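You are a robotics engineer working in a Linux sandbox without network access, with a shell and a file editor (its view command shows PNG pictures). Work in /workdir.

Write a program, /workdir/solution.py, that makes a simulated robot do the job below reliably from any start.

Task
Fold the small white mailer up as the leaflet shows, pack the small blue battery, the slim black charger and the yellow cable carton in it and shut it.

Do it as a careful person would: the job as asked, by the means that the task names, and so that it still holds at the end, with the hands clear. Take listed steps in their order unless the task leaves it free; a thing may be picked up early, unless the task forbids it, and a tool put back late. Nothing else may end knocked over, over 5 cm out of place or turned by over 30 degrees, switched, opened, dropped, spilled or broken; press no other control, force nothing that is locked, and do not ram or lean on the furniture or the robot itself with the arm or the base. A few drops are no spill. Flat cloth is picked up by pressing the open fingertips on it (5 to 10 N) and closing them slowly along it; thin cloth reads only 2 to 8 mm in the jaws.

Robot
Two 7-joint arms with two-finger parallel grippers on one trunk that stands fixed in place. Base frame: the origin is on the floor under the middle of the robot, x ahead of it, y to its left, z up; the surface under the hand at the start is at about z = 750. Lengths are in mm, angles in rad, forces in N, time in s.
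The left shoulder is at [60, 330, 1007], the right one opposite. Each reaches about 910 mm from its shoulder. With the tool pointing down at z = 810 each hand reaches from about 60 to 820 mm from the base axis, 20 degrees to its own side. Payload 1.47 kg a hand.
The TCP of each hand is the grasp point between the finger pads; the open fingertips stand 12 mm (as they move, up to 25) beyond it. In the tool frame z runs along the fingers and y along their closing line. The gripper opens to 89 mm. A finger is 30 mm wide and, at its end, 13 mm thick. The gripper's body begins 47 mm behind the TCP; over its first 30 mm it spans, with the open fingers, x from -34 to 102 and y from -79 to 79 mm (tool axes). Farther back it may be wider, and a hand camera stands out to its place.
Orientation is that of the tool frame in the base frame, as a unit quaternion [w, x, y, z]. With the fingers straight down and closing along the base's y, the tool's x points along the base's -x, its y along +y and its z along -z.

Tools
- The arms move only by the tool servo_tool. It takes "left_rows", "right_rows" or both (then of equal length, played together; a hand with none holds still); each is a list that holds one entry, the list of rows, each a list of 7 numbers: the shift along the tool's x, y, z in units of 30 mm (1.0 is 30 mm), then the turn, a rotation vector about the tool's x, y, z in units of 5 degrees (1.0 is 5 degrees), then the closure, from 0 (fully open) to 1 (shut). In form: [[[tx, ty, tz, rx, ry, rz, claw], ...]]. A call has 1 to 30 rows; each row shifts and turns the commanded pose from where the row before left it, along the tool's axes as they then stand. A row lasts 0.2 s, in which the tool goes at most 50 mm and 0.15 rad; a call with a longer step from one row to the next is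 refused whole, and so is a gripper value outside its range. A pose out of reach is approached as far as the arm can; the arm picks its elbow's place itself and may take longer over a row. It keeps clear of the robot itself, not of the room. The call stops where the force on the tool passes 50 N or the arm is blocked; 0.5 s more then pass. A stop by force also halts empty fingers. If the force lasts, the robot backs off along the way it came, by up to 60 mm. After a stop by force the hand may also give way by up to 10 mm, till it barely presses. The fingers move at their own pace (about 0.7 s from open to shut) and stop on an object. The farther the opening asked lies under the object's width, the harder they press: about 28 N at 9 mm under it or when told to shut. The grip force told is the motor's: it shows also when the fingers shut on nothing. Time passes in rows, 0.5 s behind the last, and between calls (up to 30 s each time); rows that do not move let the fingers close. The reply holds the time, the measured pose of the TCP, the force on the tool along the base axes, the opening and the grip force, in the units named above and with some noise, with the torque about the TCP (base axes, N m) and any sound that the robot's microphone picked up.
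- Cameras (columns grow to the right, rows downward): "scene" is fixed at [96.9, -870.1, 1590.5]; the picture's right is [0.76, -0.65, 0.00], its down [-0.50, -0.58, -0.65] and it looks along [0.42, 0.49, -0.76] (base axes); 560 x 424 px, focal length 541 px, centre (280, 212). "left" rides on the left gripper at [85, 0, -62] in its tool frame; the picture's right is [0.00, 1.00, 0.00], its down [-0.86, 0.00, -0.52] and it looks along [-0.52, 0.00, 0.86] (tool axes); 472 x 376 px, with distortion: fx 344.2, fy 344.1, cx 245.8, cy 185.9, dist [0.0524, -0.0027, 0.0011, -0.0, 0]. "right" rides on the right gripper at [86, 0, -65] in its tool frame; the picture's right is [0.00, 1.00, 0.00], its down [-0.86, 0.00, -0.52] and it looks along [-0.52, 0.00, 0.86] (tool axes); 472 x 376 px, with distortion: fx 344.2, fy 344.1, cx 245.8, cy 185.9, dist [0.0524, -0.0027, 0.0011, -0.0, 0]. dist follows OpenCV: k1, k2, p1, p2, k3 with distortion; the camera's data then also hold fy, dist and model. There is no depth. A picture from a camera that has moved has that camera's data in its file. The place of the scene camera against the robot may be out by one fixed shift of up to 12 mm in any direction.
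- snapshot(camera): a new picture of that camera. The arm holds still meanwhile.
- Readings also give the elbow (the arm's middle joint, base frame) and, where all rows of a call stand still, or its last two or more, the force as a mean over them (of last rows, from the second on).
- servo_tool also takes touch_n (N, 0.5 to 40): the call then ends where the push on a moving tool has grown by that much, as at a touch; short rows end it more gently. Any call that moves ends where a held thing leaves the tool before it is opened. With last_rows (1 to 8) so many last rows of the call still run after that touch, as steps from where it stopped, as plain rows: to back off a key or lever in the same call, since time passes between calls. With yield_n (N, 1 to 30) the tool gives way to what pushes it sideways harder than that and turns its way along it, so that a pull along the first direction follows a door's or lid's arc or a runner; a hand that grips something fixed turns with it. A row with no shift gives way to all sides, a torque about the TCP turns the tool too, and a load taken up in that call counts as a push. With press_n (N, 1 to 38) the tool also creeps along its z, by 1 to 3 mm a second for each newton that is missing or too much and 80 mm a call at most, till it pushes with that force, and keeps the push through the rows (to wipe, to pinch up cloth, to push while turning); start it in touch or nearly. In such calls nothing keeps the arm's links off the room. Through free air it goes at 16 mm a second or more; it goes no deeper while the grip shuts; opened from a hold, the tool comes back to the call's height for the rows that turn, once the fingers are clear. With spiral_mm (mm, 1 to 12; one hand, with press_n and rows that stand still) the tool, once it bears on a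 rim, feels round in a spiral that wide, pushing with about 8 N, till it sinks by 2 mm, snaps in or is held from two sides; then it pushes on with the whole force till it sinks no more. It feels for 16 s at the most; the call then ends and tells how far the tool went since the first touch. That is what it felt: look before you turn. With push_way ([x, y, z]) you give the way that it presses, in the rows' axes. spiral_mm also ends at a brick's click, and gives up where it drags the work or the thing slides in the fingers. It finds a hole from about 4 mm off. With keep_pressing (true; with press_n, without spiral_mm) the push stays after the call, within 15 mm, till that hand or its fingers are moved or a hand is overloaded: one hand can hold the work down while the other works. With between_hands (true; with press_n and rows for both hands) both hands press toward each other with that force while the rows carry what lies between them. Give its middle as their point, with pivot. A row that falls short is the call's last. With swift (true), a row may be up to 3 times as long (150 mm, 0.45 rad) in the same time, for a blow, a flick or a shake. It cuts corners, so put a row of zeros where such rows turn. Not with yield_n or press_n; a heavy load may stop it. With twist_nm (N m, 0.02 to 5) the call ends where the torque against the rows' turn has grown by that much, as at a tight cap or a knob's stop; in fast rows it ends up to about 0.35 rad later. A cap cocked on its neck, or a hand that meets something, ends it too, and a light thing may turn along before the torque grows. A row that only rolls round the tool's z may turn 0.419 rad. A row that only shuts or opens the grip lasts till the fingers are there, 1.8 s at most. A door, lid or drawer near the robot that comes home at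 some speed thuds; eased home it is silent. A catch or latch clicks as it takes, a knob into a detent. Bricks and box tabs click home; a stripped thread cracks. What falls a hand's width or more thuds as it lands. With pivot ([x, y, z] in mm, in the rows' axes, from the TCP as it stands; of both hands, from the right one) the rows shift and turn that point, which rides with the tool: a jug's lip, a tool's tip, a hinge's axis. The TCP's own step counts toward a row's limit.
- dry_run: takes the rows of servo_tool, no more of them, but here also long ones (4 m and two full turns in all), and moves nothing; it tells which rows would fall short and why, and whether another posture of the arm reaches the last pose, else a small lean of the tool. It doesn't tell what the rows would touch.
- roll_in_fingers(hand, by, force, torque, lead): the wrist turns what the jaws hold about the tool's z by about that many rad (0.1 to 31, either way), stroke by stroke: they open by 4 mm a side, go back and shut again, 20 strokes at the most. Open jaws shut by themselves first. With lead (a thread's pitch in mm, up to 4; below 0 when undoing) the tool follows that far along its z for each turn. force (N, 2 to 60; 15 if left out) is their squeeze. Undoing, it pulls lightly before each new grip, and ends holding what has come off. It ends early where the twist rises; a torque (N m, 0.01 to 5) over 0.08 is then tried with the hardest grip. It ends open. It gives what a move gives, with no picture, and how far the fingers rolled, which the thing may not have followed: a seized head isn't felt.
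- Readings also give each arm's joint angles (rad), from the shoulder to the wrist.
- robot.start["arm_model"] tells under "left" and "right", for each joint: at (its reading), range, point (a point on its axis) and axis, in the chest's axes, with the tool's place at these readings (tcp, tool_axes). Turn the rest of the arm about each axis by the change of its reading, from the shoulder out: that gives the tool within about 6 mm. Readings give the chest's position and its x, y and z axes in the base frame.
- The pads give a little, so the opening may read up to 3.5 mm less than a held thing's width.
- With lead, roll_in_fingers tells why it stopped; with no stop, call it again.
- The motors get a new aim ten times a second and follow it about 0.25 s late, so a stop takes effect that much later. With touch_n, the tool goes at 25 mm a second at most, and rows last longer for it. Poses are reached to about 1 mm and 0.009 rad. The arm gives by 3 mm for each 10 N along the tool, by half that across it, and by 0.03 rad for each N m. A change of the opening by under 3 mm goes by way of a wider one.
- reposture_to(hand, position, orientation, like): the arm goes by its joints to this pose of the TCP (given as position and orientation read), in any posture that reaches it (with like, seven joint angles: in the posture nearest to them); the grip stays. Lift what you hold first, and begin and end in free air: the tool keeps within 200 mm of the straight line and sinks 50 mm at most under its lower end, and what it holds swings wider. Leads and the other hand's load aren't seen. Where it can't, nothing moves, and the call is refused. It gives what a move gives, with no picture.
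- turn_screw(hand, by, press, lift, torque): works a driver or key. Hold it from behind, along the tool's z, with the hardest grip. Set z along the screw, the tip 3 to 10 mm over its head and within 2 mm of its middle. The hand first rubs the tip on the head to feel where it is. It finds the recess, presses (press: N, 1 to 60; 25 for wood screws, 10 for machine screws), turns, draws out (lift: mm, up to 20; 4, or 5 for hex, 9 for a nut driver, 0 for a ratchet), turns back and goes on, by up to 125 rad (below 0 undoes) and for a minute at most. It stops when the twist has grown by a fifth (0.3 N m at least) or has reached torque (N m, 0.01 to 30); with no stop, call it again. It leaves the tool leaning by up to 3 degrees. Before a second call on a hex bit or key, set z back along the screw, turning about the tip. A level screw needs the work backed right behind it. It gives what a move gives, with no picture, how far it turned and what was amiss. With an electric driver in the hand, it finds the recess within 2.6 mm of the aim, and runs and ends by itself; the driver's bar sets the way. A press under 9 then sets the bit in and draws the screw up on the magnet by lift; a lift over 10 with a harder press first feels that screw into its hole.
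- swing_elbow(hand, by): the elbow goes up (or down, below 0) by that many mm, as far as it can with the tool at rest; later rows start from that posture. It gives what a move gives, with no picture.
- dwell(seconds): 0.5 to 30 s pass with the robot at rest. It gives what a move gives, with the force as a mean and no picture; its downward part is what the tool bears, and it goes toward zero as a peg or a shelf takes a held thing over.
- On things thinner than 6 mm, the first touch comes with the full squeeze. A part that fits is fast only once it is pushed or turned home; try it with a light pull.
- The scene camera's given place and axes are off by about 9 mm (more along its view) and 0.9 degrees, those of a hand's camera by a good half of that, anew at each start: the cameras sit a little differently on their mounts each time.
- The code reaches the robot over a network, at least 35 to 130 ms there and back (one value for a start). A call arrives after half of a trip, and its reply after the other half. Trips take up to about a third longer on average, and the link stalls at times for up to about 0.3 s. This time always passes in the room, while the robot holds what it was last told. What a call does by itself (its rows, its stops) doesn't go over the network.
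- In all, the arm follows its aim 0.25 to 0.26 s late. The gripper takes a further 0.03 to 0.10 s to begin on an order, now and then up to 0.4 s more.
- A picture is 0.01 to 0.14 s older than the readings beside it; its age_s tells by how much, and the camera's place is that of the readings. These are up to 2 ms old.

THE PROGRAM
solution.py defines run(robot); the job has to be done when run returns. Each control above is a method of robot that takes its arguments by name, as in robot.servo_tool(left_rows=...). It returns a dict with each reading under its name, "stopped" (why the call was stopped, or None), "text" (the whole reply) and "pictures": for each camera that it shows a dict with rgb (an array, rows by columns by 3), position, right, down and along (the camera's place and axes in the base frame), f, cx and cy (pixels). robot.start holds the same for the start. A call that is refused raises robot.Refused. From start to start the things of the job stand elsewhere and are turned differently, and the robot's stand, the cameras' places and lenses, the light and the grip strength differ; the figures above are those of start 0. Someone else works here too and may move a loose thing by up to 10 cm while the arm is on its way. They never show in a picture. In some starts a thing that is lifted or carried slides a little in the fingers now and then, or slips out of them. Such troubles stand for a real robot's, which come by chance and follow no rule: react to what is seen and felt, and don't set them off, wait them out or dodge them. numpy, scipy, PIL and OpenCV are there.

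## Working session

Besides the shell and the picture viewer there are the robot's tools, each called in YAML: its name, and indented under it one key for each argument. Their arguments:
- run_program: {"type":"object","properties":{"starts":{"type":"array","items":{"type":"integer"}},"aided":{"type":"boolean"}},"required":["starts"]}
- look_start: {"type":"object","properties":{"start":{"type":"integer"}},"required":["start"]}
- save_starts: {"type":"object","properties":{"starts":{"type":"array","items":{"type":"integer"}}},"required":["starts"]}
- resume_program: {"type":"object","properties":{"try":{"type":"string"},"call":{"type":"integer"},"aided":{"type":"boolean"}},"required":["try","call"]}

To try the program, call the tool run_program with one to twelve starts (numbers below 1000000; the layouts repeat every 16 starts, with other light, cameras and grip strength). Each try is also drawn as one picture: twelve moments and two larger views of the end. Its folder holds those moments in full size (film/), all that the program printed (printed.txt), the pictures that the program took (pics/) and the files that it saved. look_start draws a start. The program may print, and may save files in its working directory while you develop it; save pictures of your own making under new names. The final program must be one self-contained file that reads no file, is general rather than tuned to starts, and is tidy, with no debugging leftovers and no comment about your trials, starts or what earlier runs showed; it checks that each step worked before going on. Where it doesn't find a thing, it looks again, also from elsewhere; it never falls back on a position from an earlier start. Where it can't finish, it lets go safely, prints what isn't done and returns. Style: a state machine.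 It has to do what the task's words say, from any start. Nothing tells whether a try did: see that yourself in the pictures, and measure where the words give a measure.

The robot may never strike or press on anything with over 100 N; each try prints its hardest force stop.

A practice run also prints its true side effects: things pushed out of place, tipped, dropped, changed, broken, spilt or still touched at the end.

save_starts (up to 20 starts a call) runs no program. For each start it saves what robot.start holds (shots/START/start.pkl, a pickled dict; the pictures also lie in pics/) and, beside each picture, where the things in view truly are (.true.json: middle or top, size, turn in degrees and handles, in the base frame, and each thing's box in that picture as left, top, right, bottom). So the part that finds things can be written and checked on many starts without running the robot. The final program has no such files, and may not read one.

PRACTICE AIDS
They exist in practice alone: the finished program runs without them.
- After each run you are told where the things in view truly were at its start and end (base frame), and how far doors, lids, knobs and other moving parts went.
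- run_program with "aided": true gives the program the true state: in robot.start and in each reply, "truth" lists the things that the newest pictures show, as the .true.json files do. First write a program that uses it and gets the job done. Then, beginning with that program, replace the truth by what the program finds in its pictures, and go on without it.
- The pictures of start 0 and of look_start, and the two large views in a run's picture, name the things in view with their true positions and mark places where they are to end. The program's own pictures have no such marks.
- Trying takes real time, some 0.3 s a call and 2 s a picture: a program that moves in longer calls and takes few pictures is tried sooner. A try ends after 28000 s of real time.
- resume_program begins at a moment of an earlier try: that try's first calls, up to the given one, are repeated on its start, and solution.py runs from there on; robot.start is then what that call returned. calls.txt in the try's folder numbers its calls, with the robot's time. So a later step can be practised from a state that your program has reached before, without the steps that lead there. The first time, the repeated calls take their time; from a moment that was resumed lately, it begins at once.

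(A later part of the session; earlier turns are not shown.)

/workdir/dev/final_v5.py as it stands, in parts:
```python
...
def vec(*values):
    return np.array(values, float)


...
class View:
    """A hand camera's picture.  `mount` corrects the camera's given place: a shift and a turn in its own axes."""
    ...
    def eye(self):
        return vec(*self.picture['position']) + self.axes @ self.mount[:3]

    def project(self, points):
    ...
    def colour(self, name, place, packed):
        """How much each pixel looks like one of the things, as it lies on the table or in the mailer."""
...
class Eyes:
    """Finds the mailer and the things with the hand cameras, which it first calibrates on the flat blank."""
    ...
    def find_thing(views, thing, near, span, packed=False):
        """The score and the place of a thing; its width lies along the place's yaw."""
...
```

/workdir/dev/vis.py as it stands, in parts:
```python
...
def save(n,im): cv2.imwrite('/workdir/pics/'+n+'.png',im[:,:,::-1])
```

```bash
cd /workdir; sed -n 215,476p dev/a_base.py
```

```text
            q = self.follow(q, at + t * (p - at), expm(lean + t * (goal_lean - lean)) @ grip(camera), level)
        q[6] += logm(self.forward(q)[1].T @ R)[2] * np.sign(self.model['axis'][6] @ self.model['tool_axes'][2])
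        q = self.follow(q, p, R, level)
        q[6] = (q[6] + 3.25) % math.tau - 3.25
        while q[1] < 0 and q[2] < 0.7 and q[6] > -2.9 and abs(self.elbow(q)[1]) > ELBOW_OUT - 35:
            q = self.follow(q + vec(-0.15, 0, 0.15, 0, 0, 0, 0), p, R, level)
        return q

    def ease(self, p, R):
        """How far, roughly in mm, a pose keeps from the arm's limits; and the arm's elbow, wrist and tool there."""
        q = self.posture(p, R)
        at, _, points, _ = self.forward(q)
        wrist = p - WRIST * R[:, 2]
        return min(640 - norm(points[5] - points[0]) - 5 * norm(at - p),
                   300 * (2.93 - q[3]), 200 * (q[5] - 0.15), 150 * (2.95 - abs(q[6])),
                   *(norm((wrist - shoulder)[:2]) - 190 for shoulder in SHOULDER.values())), \
            np.array([points[3], points[5], wrist, p])

    def elbow(self, q):
        return self.forward(q)[2][3]

    def stations(self, start, goal, tolerance):
        """Postures up to `goal`, so close together that the tool keeps to its straight line between them."""
        (p0, R0), (p1, R1) = self.forward(start)[:2], self.forward(goal)[:2]
        middle = (start + goal) / 2
        p, R = self.forward(middle)[:2]
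        along = R0[:, 2] + R1[:, 2]
        tilt, off = np.cross(R[:, 2], along / norm(along)), (p0 + p1) / 2 - p
        if norm(off) + 100 * norm(tilt) < tolerance or abs(goal - start).max() < 0.4:
            return [goal]
        middle = self.follow(middle, p + off, expm(tilt) @ R, vec(1, 1, 0, 1, 1, 1, 1))
        return self.stations(start, middle, tolerance * 1.1) + self.stations(middle, goal, tolerance * 1.1)


class Hands:
    """Moves both hands through poses given in `frame`, and tells their readings in it."""

    def __init__(self, robot):
        self.robot = robot
        self.reading = robot.start
        self.frame = BASE
        self.heard = ''
        self.arm = {h: Arm(robot.start['arm_model'][h], robot.start['chest position']) for h in HANDS}
        self.claw = {h: float(np.clip(claw_for(self.width(h)), 0, 1)) for h in HANDS}
        self.command = {h: self.measured(h) for h in HANDS}
        self.calls = 0; self.card = {}; self.mock = type(robot).__name__ == 'Fake'; globals()['BOT'] = self; self.truth = {} #D
        self.note(robot.start) #D
        for h in HANDS: #D
            if robot.start[h + '_gripper_force'] > 10: self.claw[h] = 1. #D
            if norm(self.force(h)) > 4: self.command[h] = (self.command[h][0] - self.give(h) @ self.force(h), self.command[h][1]) #D

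    def note(self, r): #D
        for t in r.get('truth', []): self.truth[t['name']] = t #D
    def say(self, tag, hs=HANDS, **card): #D
        self.card.update(card) #D
        if self.mock and self.robot.rec: self.robot.rec[-1]['tag'] = tag #D
        L = self.reading; f = lambda a: '(' + ' '.join('%.0f' % x for x in a) + ')' #D
        o = ' '.join(f"{''.join(w[0] for w in t['name'][19:].split())}={t['now']:.0f}" for t in sorted(L.get('truth', []), key=lambda t: t['name']) if 'now' in t and 'mailer' in t['name'] and abs(t['now']) > 2) #D
        for t in L.get('truth', []): #D
            if t['name'] == 'small white mailer': o += f" M{f(self.frame.local(vec(*t['centre'])))} y{wrap(t['yaw'] - self.frame.yaw):.0f} t{t['tilt']}" #D
        for h in HANDS: #D
            a = [self.truth.get(f'small white mailer {h} {n}', {}).get('now', 0) for n in ('outer wall', 'wall top', 'inner wall')] #D
            if a[2] > 40 and a[1] < 80 or tag.startswith(('press', 'sq')) and a[2] > 40: a = np.cumsum(a); o += ' tab%s(%.1f %.1f)' % (h[0], 88.2 + sum(l * cosd(x) for l, x in zip((63.1, 6.8, 64), a)), 1.4 + sum(l * sind(x) for l, x in zip((63.1, 6.8, 64), a))) #D
        log(f'[{self.calls}] {tag} t={L["clock"]:.0f}', *[f'{h[0]}{f(self.tip(h))}F{f(self.force(h))}' + (f'w{self.width(h):.1f}' if self.width(h) > 0.5 else '') for h in hs], o) #D
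    def seen(self, place, angles, share, before): #D
        t = self.truth.get('small white mailer'); d = lambda a, b: '(%.1f %.1f %.1f)' % (*a.local(b.origin)[:2], wrap(b.yaw - a.yaw)) #D
        log(f'   [{self.calls}] look share {share:.2f} moved', d(before, place), 'at', np.round(place).tolist(), {k: round(angles[k]) for k in Eyes.SHAKY if k in angles}, 'err ' + d(Frame(*t['centre'][:2], t['yaw']), place) if t else '') #D
    def keep(self, kind, views, **more): #D
        if not self.mock: __import__('pickle').dump(dict(pictures=[(v.hand, v.picture, v.mount.copy()) for v in views], truth=self.truth, hands={h: (*self.measured(h), self.width(h)) for h in HANDS}, **more), open(f'{kind}_{self.calls:03d}.pkl', 'wb')) #D
    def cheat(self, name, place, share, period=360): #D
        t = self.truth.get(name) #D
        if not t: return place, share #D
        true = Frame(*t['centre'][:2], place.yaw + wrap((t['yaw'] - place.yaw) * 360 / period) * period / 360) #D
        if share < 0.56 or norm(true.origin - place.origin) + abs(true.yaw - place.yaw) > 6: log('   CHEAT'); return true, 1. #D
        return place, share #D
    def saw(self, thing, score, place): #D
        t = self.truth.get(thing.name) #D
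        log(f'   [{self.calls}] saw {thing.name} {score:.2f}', np.round(place).tolist(), 'err %.0f %.0f %.0f' % (place.x - t['centre'][0], place.y - t['centre'][1], wrap(2 * (place.yaw - t['yaw'])) / 2) if t else '') #D
    def measured(self, hand):
        return vec(*self.reading[hand + '_position']), \
            Rotation.from_quat(np.roll(self.reading[hand + '_orientation'], -1)).as_matrix()

    def joints(self, hand):
        return vec(*self.reading[hand + '_joint angles'])

    def width(self, hand):
        return self.reading[hand + '_width']

    def tip(self, hand):
        p, R = self.measured(hand)
        return self.frame.local(p + R[:, 2] * tip_length(claw_for(self.width(hand))))

    def force(self, hand):
        return vec(*self.reading.get(hand + '_mean force', self.reading[hand + '_ft_force'])) @ self.frame.axes

    def give(self, hand):
        """The arm's compliance in mm/N, which depends on how far it reaches out."""
        out = (self.command[hand][0] - SHOULDER[hand])[:2]
        k = 450 / norm(out)
        stiffness = [[1.72, 0, -0.95 * k ** 0.6], [0, 1.17 * k ** 0.9, 0], [-0.95 * k ** 0.6, 0, 2.11 * k]]
        axes = rot(Z, heading(out) - self.frame.yaw)
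        return axes @ np.linalg.inv(stiffness) @ axes.T

    def aim(self, hand, shift=(0, 0, 0), rows=1):
        """The pose that the hand was last told, shifted."""
        p, R = self.command[hand]
        return Way(self.frame.local(p) + vec(*shift), self.frame.axes.T @ R, self.claw[hand], rows)

    def risen(self, hand, height):
        return self.aim(hand, max(0., height - self.tip(hand)[2]) * Z)

    def unloaded(self, hand, shift=(0, 0, 0), rows=1):
        """The pose in which the hand stands where it does, but bears no load."""
        return self.aim(hand, self.give(hand) @ self.force(hand) + vec(*shift), rows)

    def bearing(self, hand, force):
        """The pose in which the hand would bear `force`."""
        shift = 0.9 * self.give(hand) @ (self.force(hand) - force)
        shift *= not self.mock #D
        return self.aim(hand, shift, max(2, math.ceil(norm(shift) / 3.5)))

    def interpolate(self, start, ways, step, turn):
        """One pose a row, in the base frame."""
        p, (lean, camera), poses = start[0], lean_and_camera(start[1]), []
        for way in ways:
            goal = self.frame.world(way.p)
            goal_lean, goal_camera = lean_and_camera(self.frame.axes @ way.R)

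            def between(t):
                return expm(lean + t * (goal_lean - lean)) @ grip(camera + t * wrap(goal_camera - camera))
            angle = 8 * max(norm(logm(between(t).T @ between(t + 1 / 8))) for t in (0, 3 / 8, 7 / 8))
            rows = max(way.rows, math.ceil(norm(goal - p) / step - 1e-6), math.ceil(angle / turn))
            poses += [(p + t * (goal - p), between(t), way.claw) for t in np.arange(1, rows + 1) / rows]
            p, lean, camera = goal, goal_lean, goal_camera
        return poses

    def play(self, poses, **options):
        """One call of the servo."""
        rows = {}
        for hand, path in poses.items():
            (p, R), steps = self.command[hand], []
            for next_p, next_R, claw in path:
                step = (*(next_p - p) @ R / 30, *np.degrees(logm(R.T @ next_R)) / 5, claw)
                steps.append([round(float(value), 5) for value in step])
                p, R = next_p, next_R
            rows[hand + '_rows'] = [steps]
        self.reading = self.robot.servo_tool(**rows, **options)
        self.heard += ' '.join(re.findall(r'heard:.*', self.reading['text']))
        self.calls += 1; self.note(self.reading) #D
        odd = [l for l in self.reading['text'].split('\n') if l.split(':')[0].replace('left_','').replace('right_','') not in ('clock','position','orientation','ft_force','torque','width','gripper_force','joint angles','elbow','chest position','chest axes','mean force','still pressing with') and 'so far' not in l and 'allow a turn' not in l and 'as much as was asked' not in l and l] #D
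        if odd and 'touch_n' not in options: log('   ODD', self.calls, [o.replace('approached as far as the arm can', '')[:150] for o in odd], [np.round(self.joints(h), 1).tolist() for h in HANDS] if 'reach' in str(odd) else '') #D
        if self.reading['left_elbow'][1] > 425 and LEFT in poses: log('   ELBOW', np.round(self.reading['left_elbow'])) #D
        stopped = self.reading['stopped'] or ('out of reach' in self.reading['text'] and 'out of reach')
        for hand in HANDS if stopped else poses:
            p, R = self.measured(hand)
            if hand in poses:
                aim, turn, self.claw[hand] = poses[hand][-1]
            if stopped:
                self.command[hand] = p, R
                continue
            if norm(self.reading[hand + '_ft_force']) < 2.5:   # in free air the reading shows how the aim has drifted
                aim = aim + min(0.7, 0.1 + norm(aim - self.command[hand][0]) / 150) * (p - aim)
                turn = expm(0.5 * logm(R @ turn.T)) @ turn
            self.command[hand] = aim, turn
        return stopped

    def go(self, ways, step=40., turn=0.13, **options):
        """Plays the hands' ways together.  Returns whether a touch that was asked for ended them."""
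        todo = {hand: self.interpolate(self.command[hand], path, step, turn) for hand, path in ways.items() if path}
        remaining = max(map(len, todo.values()), default=0)
        todo = {hand: poses + poses[-1:] * (remaining - len(poses)) for hand, poses in todo.items()}
        while remaining:
            count, before = min(remaining, 30), {hand: (*self.command[hand], self.claw[hand]) for hand in HANDS}
            stopped = self.play({hand: poses[:count] for hand, poses in todo.items()}, **options)
            if stopped and 'held thing' in stopped:
                # Card that glides along a finger is reported as lost; the steps' own checks tell a real loss.
                row = re.search(r'row (\d+)', self.reading['text'])
                count = min(count, max(1, int(row.group(1)) - 1)) if row else count
                self.take_up({hand: todo[hand][count - 1] if hand in todo else before[hand] for hand in HANDS})
                self.heard += ' lost'
            elif stopped:
                if 'touch_n' in options and 'reach' not in stopped:
                    return True
                raise Trouble(f'the arm stopped ({stopped})')
            todo = {hand: poses[count:] for hand, poses in todo.items()}
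            remaining -= count
        return False

    def take_up(self, poses):
        """A stop relaxes both hands; this brings them back to their aims."""
        for _ in range(3):
            stopped = self.play({
                hand: self.interpolate(self.command[hand], [Way(self.frame.local(p), self.frame.axes.T @ R, claw, 4)],
                                       math.inf, math.inf)
                for hand, (p, R, claw) in poses.items()})
            if not stopped:
                return
            if 'held thing' not in stopped:
                break
        raise Trouble(f'the arm stopped ({stopped})')

    def move(self, hand, *ways, **options):
        return self.go({hand: list(ways)}, **options)

    def in_reach(self, hand, way):
        """The way, shifted level until the wrist is neither too far from its shoulder nor too near either."""
        for name, shoulder in SHOULDER.items():
            x, y, z = self.frame.world(way.p - WRIST * way.R[:, 2]) - shoulder
            distance = math.hypot(x, y)
            allowed = np.clip(distance, 205, math.sqrt(REACH ** 2 - z ** 2) if name == hand else math.inf)
            way = way._replace(p=way.p + (allowed / distance - 1) * vec(x, y, 0) @ self.frame.axes)
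        return way

    def wanders(self, hand, ways):
        """Whether the servo would leave the arm in an awkward posture, or swing its elbow out on the way."""
        arm, q = self.arm[hand], self.joints(hand)
        limit = max(ELBOW_OUT, abs(arm.elbow(q)[1]) + 1)
        for p, R, _ in self.interpolate(self.command[hand], ways, *BRISK.values()):
            q = arm.follow(q, p, R)
            if abs(arm.elbow(q)[1]) > limit:
                return True
        return abs(q - arm.posture(p, R)).max() > 0.5

    def by_joints(self, hand, way):
        """Goes to a pose and into the posture that suits it."""
        arm, goal = self.arm[hand], (self.frame.world(way.p), self.frame.axes @ way.R)
        if abs(way.claw - self.claw[hand]) > 0.01:
            self.move(hand, self.aim(hand)._replace(claw=way.claw))
        height = max(0., min(self.tip(hand)[2], way.p[2]))
        stations = arm.stations(self.joints(hand), arm.posture(*goal), 8 + height / 6)
        for q in stations:
            p, R = goal if q is stations[-1] else arm.forward(q)[:2]
            self.reading = self.robot.reposture_to(
                hand=hand, position=p.tolist(), orientation=np.roll(Rotation.from_matrix(R).as_quat(), 1).tolist(),
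                like=np.clip(q, *arm.model['range'].T).tolist())
            self.command[hand] = self.measured(hand)
            self.calls += 1; self.note(self.reading); abs(q - self.joints(hand)).max() > 0.2 and log('   POSTURE', np.degrees(q).round(), np.degrees(self.joints(hand)).round()) #D
            if self.reading['stopped']:
                raise Trouble(f"the arm stopped ({self.reading['stopped']})")

    def travel(self, ways):
        """Brisk moves through free air, one hand after the other."""
        for hand, path in ways.items():
            plain = []
            for way in (self.in_reach(hand, way) for way in path):
                if not self.wanders(hand, plain + [way]):
                    plain.append(way)
                    continue
                self.move(hand, *plain, **BRISK)
                plain = []
                try:
                    self.by_joints(hand, way)
                except self.robot.Refused:
                    log('   REFUSED') #D
                    plain = [way]
            self.move(hand, *plain, **BRISK)

    def press(self, hand, force):
        """Builds up a downward push in two steps."""
        for share in (0.75, 1.):
            self.move(hand, self.bearing(hand, share * force * Z))
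```

```bash
cd /workdir; cat > dev/mont.py <<'E'
import sys
from PIL import Image, ImageDraw
d=sys.argv[1]; names=sys.argv[2:]; c=3 if len(names)<=6 else 4
W,H=(472,376) if c==3 else (378,301)
im=Image.new('RGB',(W*c,H*((len(names)+c-1)//c)))
for i,n in enumerate(names):
    p=Image.open(f'{d}/pics/{n}.png').convert('RGB').resize((W,H)); ImageDraw.Draw(p).text((4,4),n,fill=(255,0,0))
    im.paste(p,((i%c)*W,(i//c)*H))
im.save('/workdir/pics/a.png')
E
python3 dev/mont.py runs/096_start228 323_left 336_left 337_right 343_left 354_left 355_right 358_left 359_right 362_left 363_right 368_right 372_right
```

```text
(no output)
```

View /workdir/pics/a.png

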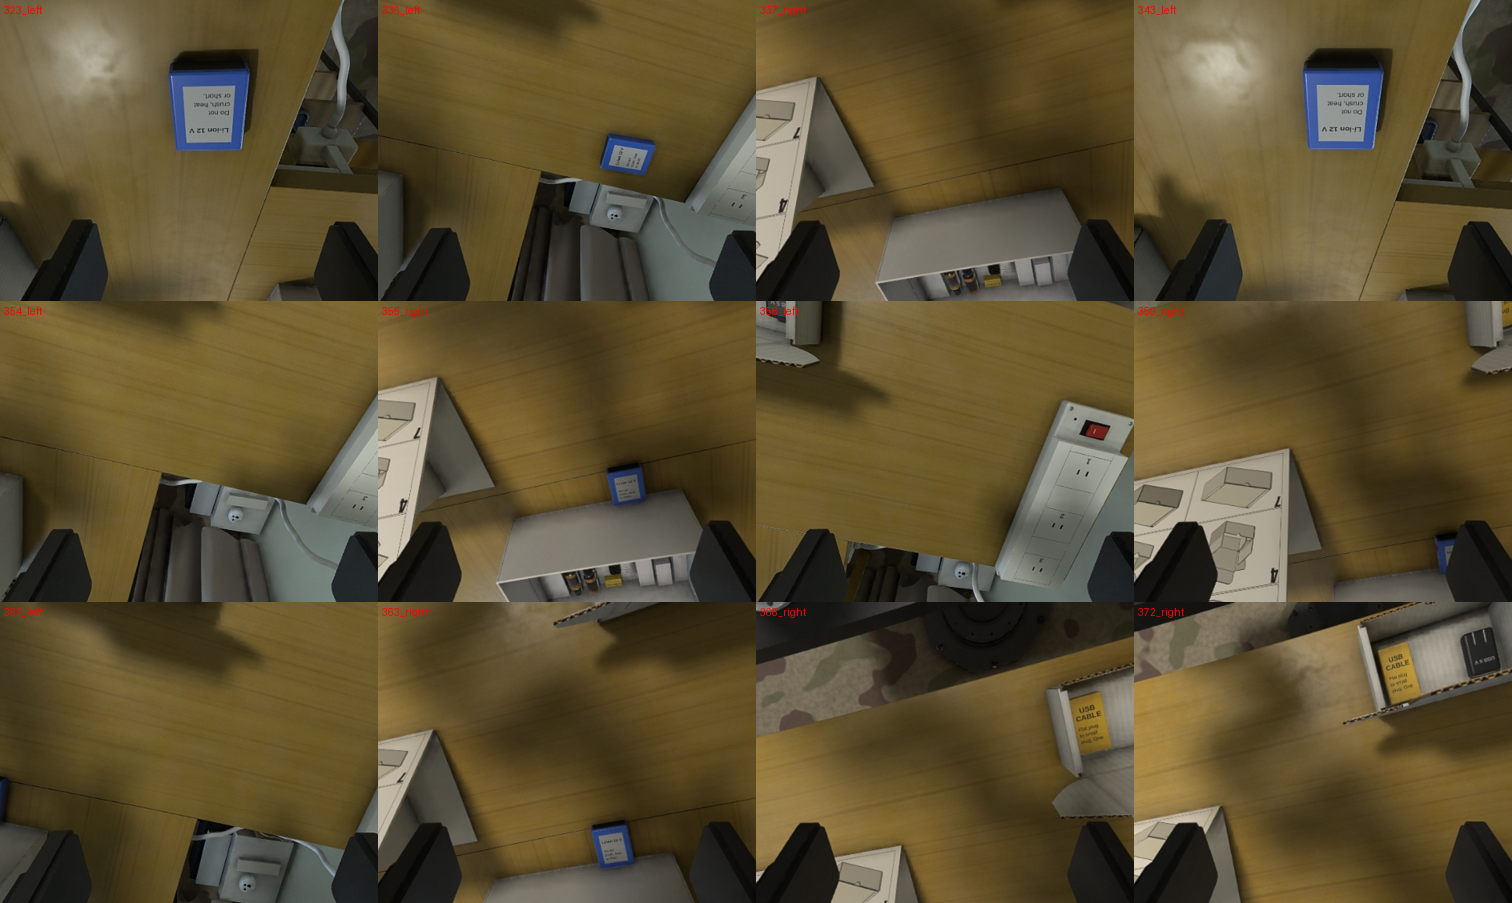

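```bash
cd /workdir; cat runs/096_start228/pics/355_right.json | tr -d ' \n' | cut -c1-600; echo; grep -n "" runs/096_start228/calls.txt | sed -n 255,300p | cut -d: -f2 | tr '\n' ';'; cat dev/build.sh; cat dev/final.sh; ls dev; sed -n 1,60p dev/a_base.py
```

```text
{"position":[438.8,-52.6,1128.2],"right":[0.2606,0.9654,-0.0038],"down":[0.8283,-0.2216,0.5147],"along":[0.496,-0.1372,-0.8574],"f":344.2,"cx":245.8,"cy":185.9,"fy":344.1,"dist":[0.0524,-0.0027,0.0011,-0.0,0],"model":"radial","age_s":0.026}

255 512.2 s snapshot;256 514.0 s servo_tool;257 514.8 s servo_tool;258 517.1 s servo_tool;259 518.1 s servo_tool;260 519.0 s servo_tool;261 523.8 s servo_tool;262 526.0 s servo_tool;263 529.3 s servo_tool;264 529.4 s snapshot;265 531.0 s servo_tool;266 532.5 s servo_tool;267 534.1 s servo_tool;268 536.3 s servo_tool;269 539.8 s reposture_to;270 539.9 s snapshot;271 542.5 s servo_tool;272 546.5 s servo_tool;273 552.3 s servo_tool;274 553.9 s servo_tool;275 554.0 s snapshot;276 556.7 s servo_tool;277 558.2 s servo_tool;278 563.7 s reposture_to;279 565.0 s servo_tool;280 565.1 s snapshot;281 566.9 s servo_tool;282 568.4 s servo_tool;283 570.0 s servo_tool;284 573.2 s servo_tool;285 574.6 s servo_tool;286 575.5 s servo_tool;287 576.3 s servo_tool;288 581.8 s reposture_to;289 582.8 s servo_tool;290 585.0 s servo_tool;291 586.4 s servo_tool;292 586.4 s snapshot;293 586.5 s snapshot;294 590.0 s servo_tool;295 591.8 s servo_tool;296 597.2 s reposture_to;297 598.4 s servo_tool;298 598.5 s snapshot;299 600.2 s servo_tool;300 601.8 s servo_tool;#!/bin/bash
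cd /workdir/dev; cat "$@" > /workdir/solution.py; python3 -m py_compile /workdir/solution.py
#!/bin/bash
# builds the tidy program into $1 (default solution.py)
cd /workdir/dev; out=${1:-/workdir/solution.py}
cat a_base.py b_eyes.py c_job.py | grep -v '#D$' | sed -E 's/ and not (self\.)?hands\.mock//; s/ or (self\.)?hands\.mock//' | cat -s > /tmp/f.py
python3 - "$out" <<'P'
import re,sys
s=open('/tmp/f.py').read()
s=re.sub(r'\n+\n(?=(def |class |# ------))', '\n\n\n', s)
s=re.sub(r'(\n# -----[^\n]*)\n\n\n', r'\1\n\n', s)
s=re.sub(r'(\n    [^\n]*)\n\n(?=[A-Za-z#])', lambda m: m.group(1)+('\n\n\n' if not m.group(1).rstrip().endswith(('))',"LEFT),")) or 'return' in m.group(1) else '\n\n'), s)
open(sys.argv[1],'w').write(s.rstrip('\n')+'\n')
P
python3 -m py_compile $out; grep -n "mock\|log(\|#D\|truth\|BOT\|STOP" $out; wc -l $out
a_base.py
a_base_swing.py
b_eyes.py
b_eyes_old.py
build.sh
c_job.py
c_job_settle_attempt.py
c_job_v4.py
cand.py
cast.npy
cast.py
e1.py
e10.py
e11.py
e12.py
e13.py
e2.py
e20.py
e3.py
e4.py
e5.py
e6.py
e7.py
e8.py
e9.py
ed.py
far.py
far1.py
far2.py
final.sh
final_v1.py
final_v2.py
final_v3.py
final_v4.py
final_v5.py
fitik.py
fitk.py
geo.py
inb.py
last.sh
lg.sh
lib0.py
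lib1.py
lint.py
mj.py
mock.py
mockall.sh
mont.py
ov.sh
part.sh
r1.py
r2.py
s1.py
s1_flow3.py
s1_flow6.py
sheet.py
sol067.py
sol068.py
sol070.py
t_j7.py
t_rp.py
vb.py
vc.py
ve.py
vi.py
vis.py
vp.py
vq.py
vr.py
vs.py
vt.py
vw.py
x1.py
x2.py
x3.py
x4.py
x5.py
x6.py
"""Folds the small white mailer, packs the battery, the charger and the cable carton, and shuts it.

Lengths are in mm, angles in degrees, forces in N.  Most moves are written in the mailer's frame:
its origin lies on the table under the middle of the floor, x runs towards the right wall and
y towards the lid.  Azimuths count from x.  Moves are written for the right hand and mirrored
for the left.  Card springs back, so each crease is folded further than it is to stay.
"""
import itertools
import math
import re
from collections import namedtuple

import cv2
import numpy as np
from scipy.spatial.transform import Rotation
import time #D
_log = open('log.txt', 'w') #D
STOP = None #D
def log(*a): print(*a, file=_log, flush=True) #D

X, Y, Z = np.eye(3)
LEFT, RIGHT = HANDS = ('left', 'right')
SIDE = {LEFT: -1, RIGHT: 1}
OTHER = {LEFT: RIGHT, RIGHT: LEFT}
SHOULDER = {LEFT: np.array([60., 330., 1007.]), RIGHT: np.array([60., -330., 1007.])}
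TABLE = 750.
FULL_OPENING = 88.9
TIP = (15., 8.3)                      # half sizes of the shut fingertips
CAMERA, GAZE = np.array([85., 0., -63.]), np.array([-0.52, 0., 0.86])   # in the tool's axes
WRIST = 247.                          # its distance behind the TCP
REACH = 680.                          # of the wrist, with the elbow still well bent
BRISK = dict(step=48., turn=0.14)      # the most that a row shifts and turns (rad)
ELBOW_OUT = 400.                      # the room's wall may be near


class Trouble(Exception):
    """A step did not work.  `back_to` names an earlier step that has to be done again."""

    def __init__(self, message, back_to=None):
        super().__init__(message)
        self.back_to = back_to


# ---------------------------------------------------------------- geometry

def vec(*values):
    return np.array(values, float)


def norm(v):
    return float(np.linalg.norm(v))


def sind(angle):
    return math.sin(math.radians(angle))


def cosd(angle):
    return math.cos(math.radians(angle))
```

```bash
cd /workdir; sed -n 318,352p runs/096_start228/calls.txt | tr '\n' ';'; echo; cat > dev/off.py <<'E'
import sys,pickle,glob,json,importlib.util,numpy as np,os
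from PIL import Image
np.set_printoptions(suppress=True,linewidth=160)
def load(path):
    spec=importlib.util.spec_from_file_location('s'+str(abs(hash(path))),path); S=importlib.util.module_from_spec(spec); spec.loader.exec_module(S); return S
def pic(d,n):
    p=json.load(open(f'{d}/pics/{n}.json')); p['rgb']=np.asarray(Image.open(f'{d}/pics/{n}.png').convert('RGB')); return p
E
cat > /tmp/t1.py <<'E'
sys=__import__('sys'); sys.path.insert(0,'/workdir/dev')
from off import *
S=load('/workdir/dev/final_v5.py'); d='/workdir/runs/096_start228'
import cv2
for n in ('336_left','355_right','363_right'):
    v=S.View(n.split('_')[1],pic(d,n),np.zeros(6))
    for near,span in (((530,v.eye[1]),280),((575,v.eye[1]),280),((738,-47),45)):
        print(n,near,span,S.Eyes.find_thing([v],S.BATTERY,near,span))
    px=v.project(S.vec(738,-47,769)); print('level',v.level,px)
    if 'right' in n:
        c=v.colour('blue',(738,-47),False); x,y=px.astype(int)
        r,g,b=cv2.split(v.rgb); bl=(b-r)/v.level
        print(bl[y-25:y+26:5,x-30:x+31:5].round(2))
E
python3 /tmp/t1.py
```

```text
318 628.9 s snapshot;319 632.2 s servo_tool;320 634.0 s servo_tool;321 634.0 s snapshot;322 634.1 s snapshot;323 637.5 s servo_tool;324 638.9 s servo_tool;325 639.0 s snapshot;326 639.1 s snapshot;327 643.4 s servo_tool;328 645.5 s servo_tool;329 645.6 s snapshot;330 647.3 s servo_tool;331 649.9 s servo_tool;332 651.4 s servo_tool;333 653.5 s servo_tool;334 653.6 s snapshot;335 653.7 s snapshot;336 656.6 s servo_tool;337 658.5 s servo_tool;338 658.6 s snapshot;339 658.7 s snapshot;340 662.2 s servo_tool;341 664.6 s servo_tool;342 664.7 s snapshot;343 664.7 s snapshot;344 668.9 s servo_tool;345 670.7 s servo_tool;346 670.7 s snapshot;347 670.8 s snapshot;348 674.9 s servo_tool;349 676.5 s servo_tool;350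 676.5 s snapshot;351 676.6 s snapshot;352 680.2 s servo_tool;
336_left (530, np.float64(241.8)) 280 (0.8475660681724548, Frame(x=np.float64(643.0), y=np.float64(382.8), yaw=np.float64(3.0)))
336_left (575, np.float64(241.8)) 280 (0.8475660681724548, Frame(x=np.float64(643.0), y=np.float64(382.8), yaw=np.float64(3.0)))
336_left (738, -47) 45 (0.1302175670862198, Frame(x=np.float64(773.0), y=np.float64(-22.0), yaw=np.float64(91.5)))
level 86.66639709472656 [-61.43584945 182.95736646]
355_right (530, np.float64(-52.6)) 280 (0.4314940273761749, Frame(x=np.float64(737.0), y=np.float64(-45.6), yaw=np.float64(88.5)))
355_right (575, np.float64(-52.6)) 280 (0.4314940273761749, Frame(x=np.float64(737.0), y=np.float64(-45.6), yaw=np.float64(88.5)))
355_right (738, -47) 45 (0.8252891302108765, Frame(x=np.float64(741.0), y=np.float64(-46.0), yaw=np.float64(88.5)))
level 75.29360961914062 [310.01640399 232.66619411]
[[-0.7  -0.5  -0.32 -0.17 -0.09 -0.04 -0.01  0.01  0.09  0.25 -0.2  -0.39 -0.42]
 [-0.58  0.03  0.04  0.14  0.34  0.48  0.6   0.68  0.71  0.67  0.01 -0.39 -0.4 ]
 [-0.7  -0.14  0.87  0.87  0.81  0.73  0.59  0.39  0.19  0.66  0.2  -0.37 -0.4 ]
 [-0.7  -0.44  0.96  0.41 -0.01 -0.05 -0.07 -0.07 -0.06  0.59  0.4  -0.37 -0.38]
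 [-0.7  -0.59  0.9   0.52 -0.07 -0.05 -0.07 -0.07 -0.06  0.46  0.53 -0.35 -0.37]
 [-0.69 -0.63  0.64  0.78 -0.06 -0.08 -0.08 -0.07 -0.08  0.31  0.63 -0.27 -0.33]
 [-0.68 -0.61  0.16  0.92 -0.05 -0.05 -0.06 -0.05 -0.06  0.12  0.65 -0.22 -0.32]
 [-0.67 -0.62 -0.25  0.91  0.04 -0.06 -0.06 -0.06 -0.06  0.01  0.66  0.01 -0.08]
 [-0.6  -0.49 -0.36  0.87  0.27 -0.03  0.03  0.15  0.31  0.44  0.6   0.07 -0.08]
 [-0.17 -0.12 -0.09  0.7   0.72  0.69  0.63  0.45  0.24  0.1  -0.   -0.08 -0.11]
 [-0.16 -0.13 -0.14 -0.02 -0.01 -0.05 -0.07 -0.07 -0.07 -0.08 -0.09 -0.11 -0.12]]
363_right (530, np.float64(-12.3)) 280 (0.49665844440460205, Frame(x=np.float64(739.0), y=np.float64(-46.3), yaw=np.float64(90.0)))
363_right (575, np.float64(-12.3)) 280 (0.49665844440460205, Frame(x=np.float64(739.0), y=np.float64(-46.3), yaw=np.float64(90.0)))
363_right (738, -47) 45 (0.8576550483703613, Frame(x=np.float64(745.0), y=np.float64(-46.0), yaw=np.float64(88.5)))
level 70.01680755615234 [292.12138017 305.24585821]
[[-0.81 -0.09 -0.08 -0.03  0.05  0.22  0.43  0.62  0.7   0.77 -0.14 -0.48 -0.5 ]
 [-0.69  0.46  0.9   0.97  1.01  1.07  1.05  0.98  0.92  0.88  0.13 -0.46 -0.52]
 [-0.8   0.35  1.17  0.95  0.74  0.47  0.2   0.06 -0.    0.88  0.48 -0.47 -0.53]
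 [-0.82 -0.29  1.16  0.1  -0.07 -0.08 -0.08 -0.06 -0.07  0.75  0.82 -0.44 -0.53]
 [-0.81 -0.62  1.13  0.4  -0.06 -0.05 -0.06 -0.07 -0.07  0.46  0.97 -0.29 -0.53]
 [-0.82 -0.74  0.91  0.84 -0.06 -0.08 -0.08 -0.06 -0.07  0.18  1.02 -0.09 -0.48]
 [-0.78 -0.72  0.43  1.05 -0.04 -0.05 -0.07 -0.06 -0.06  0.    0.97  0.21 -0.45]
 [-0.79 -0.69 -0.19  1.06  0.06 -0.05 -0.04 -0.06 -0.06 -0.05  0.85  0.51 -0.34]
 [-0.71 -0.64 -0.48  1.01  0.26 -0.06 -0.06 -0.05 -0.06 -0.04  0.64  0.7  -0.07]
 [-0.61 -0.51 -0.37  0.77  0.63  0.16  0.31  0.51  0.66  0.74  0.78  0.74 -0.04]
 [-0.13 -0.12 -0.1   0.46  0.85  0.74  0.63  0.46  0.29  0.15  0.04 -0.02 -0.09]]
```

```bash
cd /workdir; python3 dev/mont.py runs/096_start230 165_left 202_left 209_right 246_left 254_right 296_left 304_right 347_left 355_right 398_left 510_left 517_right; grep -h "sq\|press" runs/0[78]*/log.txt 2>/dev/null | head -30
```

```text
[152] squeezed t=316 l(-85 -12 10)F(-1 -3 10)w9.0 r(51 -53 5)F(-1 1 11)w2.8 bw=85 fw=85 lbe=90 lfe=90 liw=109 low=90 lwt=71 rbe=91 rfe=96 M(0 -0 1) y-1 t0 tabl(81.9 2.7)
[153] sq eased t=319 l(-84 -12 5)F(1 0 0)w9.0 r(51 -53 4)F(-1 0 11)w3.3 bw=85 fw=85 lbe=90 lfe=90 liw=104 low=90 lwt=77 rbe=91 rfe=96 M(0 -0 2) y-1 t0 tabl(81.9 2.1)
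[155] squeezed t=324 l(-84 -13 8)F(-0 -2 4)w9.3 r(52 -53 4)F(-0 -0 12)w3.0 bw=85 fw=85 lbe=90 lfe=90 liw=100 low=90 lwt=80 rbe=91 rfe=96 M(1 -1 1) y-1 t0 tabl(81.8 1.7)
[156] sq eased t=327 l(-85 -13 6)F(2 -0 -1)w10.2 r(51 -53 4)F(-1 0 11)w3.0 bw=85 fw=85 lbe=89 lfe=89 liw=100 low=90 lwt=81 rbe=91 rfe=96 M(0 -1 2) y-1 t0 tabl(81.9 1.6)
[159] press t=332 l(-85 -8 66)F(1 -0 1) r(52 -53 4)F(-2 2 8)w2.6 fw=85 lbe=89 lfe=89 liw=99 low=90 lwt=81 rbe=91 rfe=96 M(1 -1 2) y-1 t0 tabl(80.7 1.7)
[160] press t=333 l(-84 -8 66)F(-1 -4 8) r(52 -53 4)F(-2 1 9)w2.6 fw=85 lbe=90 lfe=90 liw=98 low=90 lwt=81 rbe=91 rfe=96 M(1 -1 1) y-1 t0 tabl(80.7 1.5)
[161] press t=334 l(-84 -8 65)F(0 -6 15) r(52 -53 4)F(-0 1 9)w2.6 fw=85 lbe=90 lfe=90 liw=93 low=90 lwt=86 rbe=91 rfe=96 M(1 -1 1) y-1 t0 tabl(80.6 0.9)
[189] squeezed t=391 l(-51 -52 7)F(2 -0 11)w2.8 r(85 -12 9)F(-1 -2 8)w9.0 fw=85 lbe=89 lfe=89 liw=93 low=90 lwt=87 rbe=90 rfe=90 riw=109 row=90 rwt=71 M(-0 0 1) y0 t0 tabl(80.6 1.0) tabr(81.9 2.7)
[190] sq eased t=394 l(-51 -52 7)F(2 0 11)w2.8 r(85 -12 4)F(0 -1 1)w9.0 fw=85 lbe=89 lfe=89 liw=93 low=90 lwt=87 rbe=89 rfe=89 riw=102 row=90 rwt=79 M(-0 0 2) y0 t0 tabl(80.6 1.0) tabr(81.9 1.9)
[192] squeezed t=403 l(-52 -52 7)F(1 -1 11)w2.8 r(84 -12 8)F(-1 -3 7)w9.1 fw=86 lbe=89 lfe=89 liw=93 low=90 lwt=87 rbe=90 rfe=90 riw=101 row=90 rwt=79 M(-1 0 1) y0 t0 tabl(80.6 1.0) tabr(81.9 1.8)
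[193] sq eased t=406 l(-52 -52 7)F(1 0 10)w2.8 r(85 -13 5)F(-2 -0 1)w9.9 fw=86 lbe=89 lfe=89 liw=93 low=90 lwt=87 rbe=89 rfe=89 riw=100 row=90 rwt=81 M(-1 0 2) y0 t0 tabl(80.6 1.0) tabr(81.8 1.6)
[196] press t=411 l(-53 -53 6)F(-1 -2 12)w2.8 r(85 -8 66)F(0 -1 2) fw=86 lfe=89 liw=93 low=90 lwt=87 rbe=89 rfe=89 riw=98 row=90 rwt=81 M(-2 -1 1) y0 t0 tabl(80.6 1.0) tabr(80.6 1.7)
[197] press t=412 l(-53 -53 6)F(0 0 9)w2.8 r(84 -8 66)F(1 -5 12) fw=86 lfe=89 liw=93 low=90 lwt=87 rbe=90 rfe=90 riw=96 row=90 rwt=83 M(-2 -1 1) y0 t0 tabl(80.6 1.0) tabr(80.7 1.3)
[198] press t=413 l(-53 -53 6)F(-0 1 9)w2.8 r(84 -8 65)F(5 -7 19) fw=86 lfe=89 liw=93 low=90 lwt=87 rbe=91 rfe=91 riw=90 row=90 rwt=89 M(-2 -1 1) y0 t0 tabl(80.6 1.0) tabr(80.6 0.5)
[213] squeezed t=455 l(-85 -12 10)F(-3 -3 11)w9.1 r(49 -52 7)F(2 -2 11)w2.6 bw=86 fw=85 lbe=90 lfe=90 liw=110 low=90 lwt=71 rbe=92 rfe=97 M(0 0 1) y0 t0 tabl(81.9 2.8)
[214] sq eased t=458 l(-86 -12 5)F(-0 -0 0)w9.8 r(49 -52 7)F(1 -2 12)w2.6 bw=86 fw=85 lbe=90 lfe=90 liw=105 low=90 lwt=75 rbe=92 rfe=97 M(-1 0 2) y0 t0 tabl(81.9 2.3)
[216] squeezed t=462 l(-85 -12 9)F(-4 -6 9)w9.1 r(49 -52 6)F(2 -2 11)w2.6 bw=86 fw=85 lbe=90 lfe=90 liw=104 low=90 lwt=77 rbe=92 rfe=97 M(0 0 1) y0 t0 tabl(81.9 2.1)
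[217] sq eased t=465 l(-85 -12 5)F(-2 1 -0)w9.6 r(49 -52 6)F(1 -1 11)w2.6 bw=86 fw=85 lbe=90 lfe=90 liw=102 low=90 lwt=78 rbe=92 rfe=97 M(0 0 2) y0 t0 tabl(81.7 2.0)
[219] squeezed t=470 l(-86 -12 10)F(-3 -5 10)w9.1 r(49 -51 6)F(2 0 10)w2.6 bw=86 fw=85 lbe=90 lfe=90 liw=102 low=90 lwt=79 rbe=92 rfe=97 M(0 0 1) y0 t0 tabl(81.9 1.8)
[220] sq eased t=473 l(-86 -12 5)F(-1 0 0)w9.7 r(49 -51 6)F(1 -1 10)w2.6 bw=86 fw=85 lbe=89 lfe=89 liw=101 low=90 lwt=79 rbe=92 rfe=97 M(0 0 2) y0 t0 tabl(81.7 1.8)
[224] press t=479 l(-85 -8 67)F(-1 0 -0) r(49 -51 7)F(1 -0 10)w2.6 fw=85 lbe=89 lfe=89 liw=100 low=90 lwt=80 rbe=92 rfe=97 M(0 0 1) y0 t0 tabl(80.7 1.8)
[225] press t=480 l(-84 -8 66)F(-0 -4 10) r(49 -51 6)F(-0 -0 10)w2.6 fw=85 lbe=90 lfe=90 liw=94 low=90 lwt=85 rbe=92 rfe=97 M(0 0 1) y0 t0 tabl(80.6 1.0)
[226] press t=481 l(-84 -8 65)F(-2 -6 16) r(49 -51 6)F(1 0 8)w2.6 fw=85 lbe=90 lfe=90 liw=86 low=90 lwt=93 rbe=92 rfe=97 M(0 0 1) y0 t0 tabl(80.6 0.1)
[254] squeezed t=539 l(-53 -52 7)F(1 1 10)w2.9 r(85 -12 10)F(1 -3 11)w9.2 fw=86 lbe=89 lfe=89 liw=86 low=90 lwt=93 rbe=90 rfe=90 riw=109 row=90 rwt=71 M(0 -1 1) y0 t0 tabl(80.6 0.2) tabr(81.9 2.7)
[255] sq eased t=542 l(-53 -52 7)F(1 0 10)w2.9 r(85 -12 6)F(1 -0 0)w9.7 fw=86 lbe=89 lfe=89 liw=86 low=90 lwt=93 rbe=90 rfe=90 riw=102 row=90 rwt=78 M(0 -1 2) y0 t0 tabl(80.6 0.2) tabr(81.6 2.0)
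[257] squeezed t=547 l(-53 -53 7)F(1 1 9)w2.9 r(85 -12 9)F(2 -2 8)w9.4 fw=86 lbe=89 lfe=89 liw=86 low=90 lwt=93 rbe=90 rfe=90 riw=102 row=90 rwt=79 M(0 -1 1) y0 t0 tabl(80.6 0.2) tabr(81.9 1.8)
[258] sq eased t=550 l(-54 -53 7)F(0 1 9)w2.9 r(85 -12 5)F(1 -0 0)w9.8 fw=86 lbe=89 lfe=89 liw=86 low=90 lwt=93 rbe=89 rfe=90 riw=100 row=90 rwt=80 M(-1 -1 2) y0 t0 tabl(80.6 0.2) tabr(81.8 1.7)
[260] squeezed t=554 l(-54 -53 7)F(1 2 8)w2.9 r(85 -12 9)F(2 -2 8)w9.2 fw=86 lbe=89 lfe=89 liw=86 low=90 lwt=93 rbe=89 rfe=89 riw=99 row=90 rwt=81 M(-1 -1 1) y0 t0 tabl(80.6 0.2) tabr(81.9 1.6)
[261] sq eased t=557 l(-54 -53 7)F(0 1 9)w2.9 r(84 -12 5)F(0 -0 0)w9.9 fw=86 lbe=89 lfe=89 liw=86 low=90 lwt=93 rbe=89 rfe=89 riw=99 row=90 rwt=81 M(-1 -1 2) y0 t0 tabl(80.6 0.2) tabr(81.8 1.6)
[264] press t=562 l(-54 -53 7)F(0 -0 9)w2.9 r(85 -8 66)F(1 0 0) fw=86 lfe=89 liw=86 low=90 lwt=93 rbe=89 rfe=89 riw=98 row=90 rwt=81 M(-1 -1 1) y0 t0 tabl(80.7 0.2) tabr(80.7 1.6)
```

View /workdir/pics/a.png

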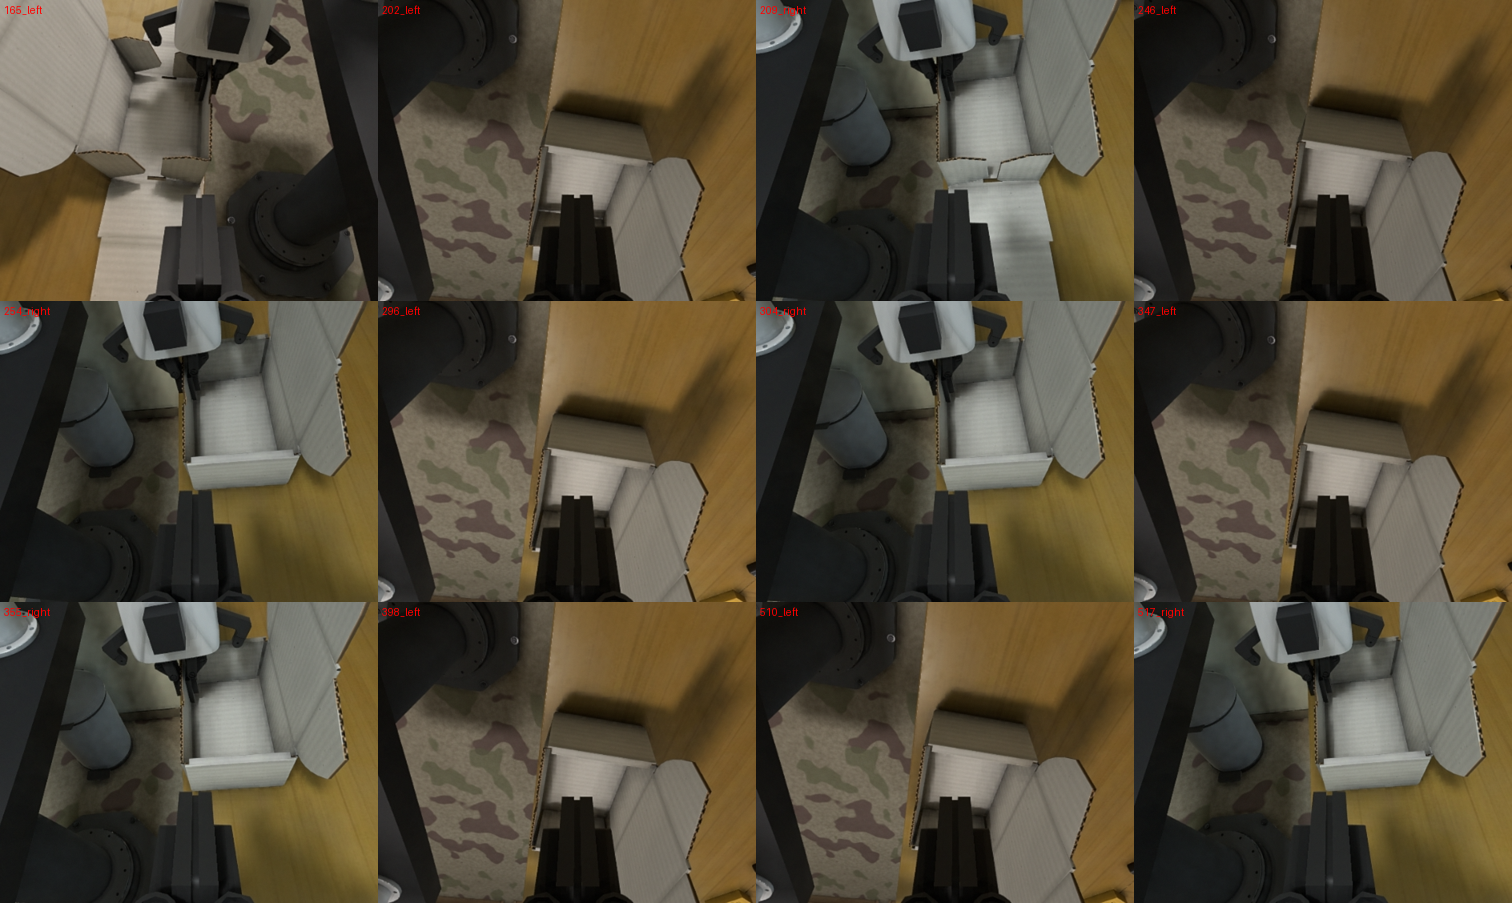

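```bash
cd /workdir; grep -l "did not click\|does not stand" runs/*/printed.txt | tr '\n' ' '; echo; grep -h "did not click\|does not stand\|side wall was not" runs/*/printed.txt | sort | uniq -c; cat dev/x6.py; grep -n "snapshot" runs/096_start230/calls.txt | cut -d: -f2 | sed -n 8,22p | tr '\n' ';'; for f in $(grep -l "did not click" runs/*/log.txt); do echo $f; grep -B5 -m1 "did not click" $f | cut -c1-230; done | tail -40
```

```text
runs/065_start1/printed.txt runs/065_start14/printed.txt runs/069_start32/printed.txt runs/096_start230/printed.txt 
      1     raise Trouble('the tab did not click')
      1 <run_path>.Trouble: the tab did not click
      8 Trouble in "fold the left side": the side wall was not in the fingers
      1 Trouble in "fold the left side": the tab did not click
      6 Trouble in "fold the right side": the side wall was not in the fingers
      8 Trouble in "fold the right side": the tab did not click


def run(robot):
    job = Job(robot); hands = job.hands
    for h in HANDS: job.eyes.view(h)
    job.edge = 380; hands.frame = Frame(449, 76, SQUARE); job.home = Frame(450, 76, SQUARE)
    job.angles = {'front': 86., 'back': 86., 'lid': 1., **{f'{h} {n}': 90. for h in HANDS for n in ('outer', 'top', 'inner', 'front ear', 'back ear')}}
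    job.withdraw(); job.survey()
    for name, step, *a in STEPS[9:11]:
        log('==', name)
        for _ in range(3):
            try:
                if job.lost: job.survey()
                step(job, *a); break
            except (Trouble, robot.Refused) as trouble:
                print('TROUBLE', name, trouble); log('TROUBLE', trouble); job.loose = {}; job.withdraw()
        else: return
    print('DONE')
61 117.2 s snapshot;67 124.0 s snapshot;89 167.8 s snapshot;96 178.4 s snapshot;114 224.6 s snapshot;121 235.1 s snapshot;135 265.0 s snapshot;168 339.6 s snapshot;175 348.4 s snapshot;208 414.8 s snapshot;216 425.4 s snapshot;255 507.2 s snapshot;262 516.0 s snapshot;303 595.6 s snapshot;310 604.4 s snapshot;runs/065_start1/log.txt
[147] low t=292 l(-70 -13 8)F(-2 -1 -1)w41.7 r(49 -52 5)F(0 -0 12)w3.0 bw=88 fw=86 lbe=90 lfe=90 liw=52 low=89 lwt=97 rbe=90 rfe=94 M(-0 -0 2) y0 t0
[148] squeezed t=295 l(-86 -12 10)F(-2 -2 -7)w9.6 r(49 -52 6)F(2 -0 13)w3.1 bw=87 fw=89 lbe=90 lfe=90 liw=120 low=90 lwt=60 rbe=90 rfe=94 M(-0 1 7) y0 t4
[151] press t=301 l(-84 -8 67)F(0 -0 1) r(49 -52 5)F(-0 1 12)w3.3 fw=86 lbe=89 lfe=88 liw=65 low=52 lwt=54 rbe=90 rfe=94 M(-1 -0 1) y0 t0
[152] press t=302 l(-83 -8 66)F(0 -0 8) r(49 -52 5)F(-1 0 11)w3.3 fw=86 lbe=89 lfe=91 liw=65 low=53 lwt=53 rbe=90 rfe=94 M(-1 -0 1) y0 t0
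[153] press t=303 l(-83 -8 66)F(-2 -5 16) r(49 -52 5)F(-1 2 10)w3.3 fw=86 lbe=89 lfe=92 liw=69 low=53 lwt=50 rbe=90 rfe=94 M(-1 -0 1) y0 t0
TROUBLE the tab did not click
runs/065_start14/log.txt
[176] over t=332 l(-51 -53 7)F(-2 -0 14)w3.0 r(67 -11 43)F(-0 1 2)w48.4 fw=85 lfe=89 liw=96 low=90 lwt=84 rbe=92 rfe=94 riw=21 row=90 rwt=95 M(-2 -1 1) y0 t0
[177] low t=334 l(-51 -53 7)F(-2 0 14)w3.0 r(71 -11 9)F(-0 -1 2)w40.9 fw=85 lbe=89 lfe=89 liw=96 low=90 lwt=84 rbe=90 rfe=92 riw=57 row=90 rwt=96 M(-2 -1 1) y0 t0
[178] squeezed t=342 l(-49 -53 7)F(2 0 10)w3.2 r(85 -12 10)F(-4 -0 -3)w9.3 fw=85 lbe=89 lfe=89 liw=96 low=90 lwt=84 rbe=90 rfe=90 riw=109 row=90 rwt=71 M(-0 -2 2) y0 t0
[181] press t=347 l(-50 -53 7)F(1 -0 10)w2.9 r(85 -9 67)F(1 -1 6) fw=85 lfe=89 liw=96 low=90 lwt=84 rbe=90 rfe=90 riw=109 row=90 rwt=70 M(-1 -2 1) y0 t0
[182] press t=348 l(-50 -53 7)F(1 -0 10)w2.9 r(84 -9 67)F(2 -7 13) fw=85 lfe=89 liw=96 low=90 lwt=84 rbe=90 rfe=90 riw=109 row=90 rwt=70 M(-1 -2 1) y0 t0
TROUBLE the tab did not click
```

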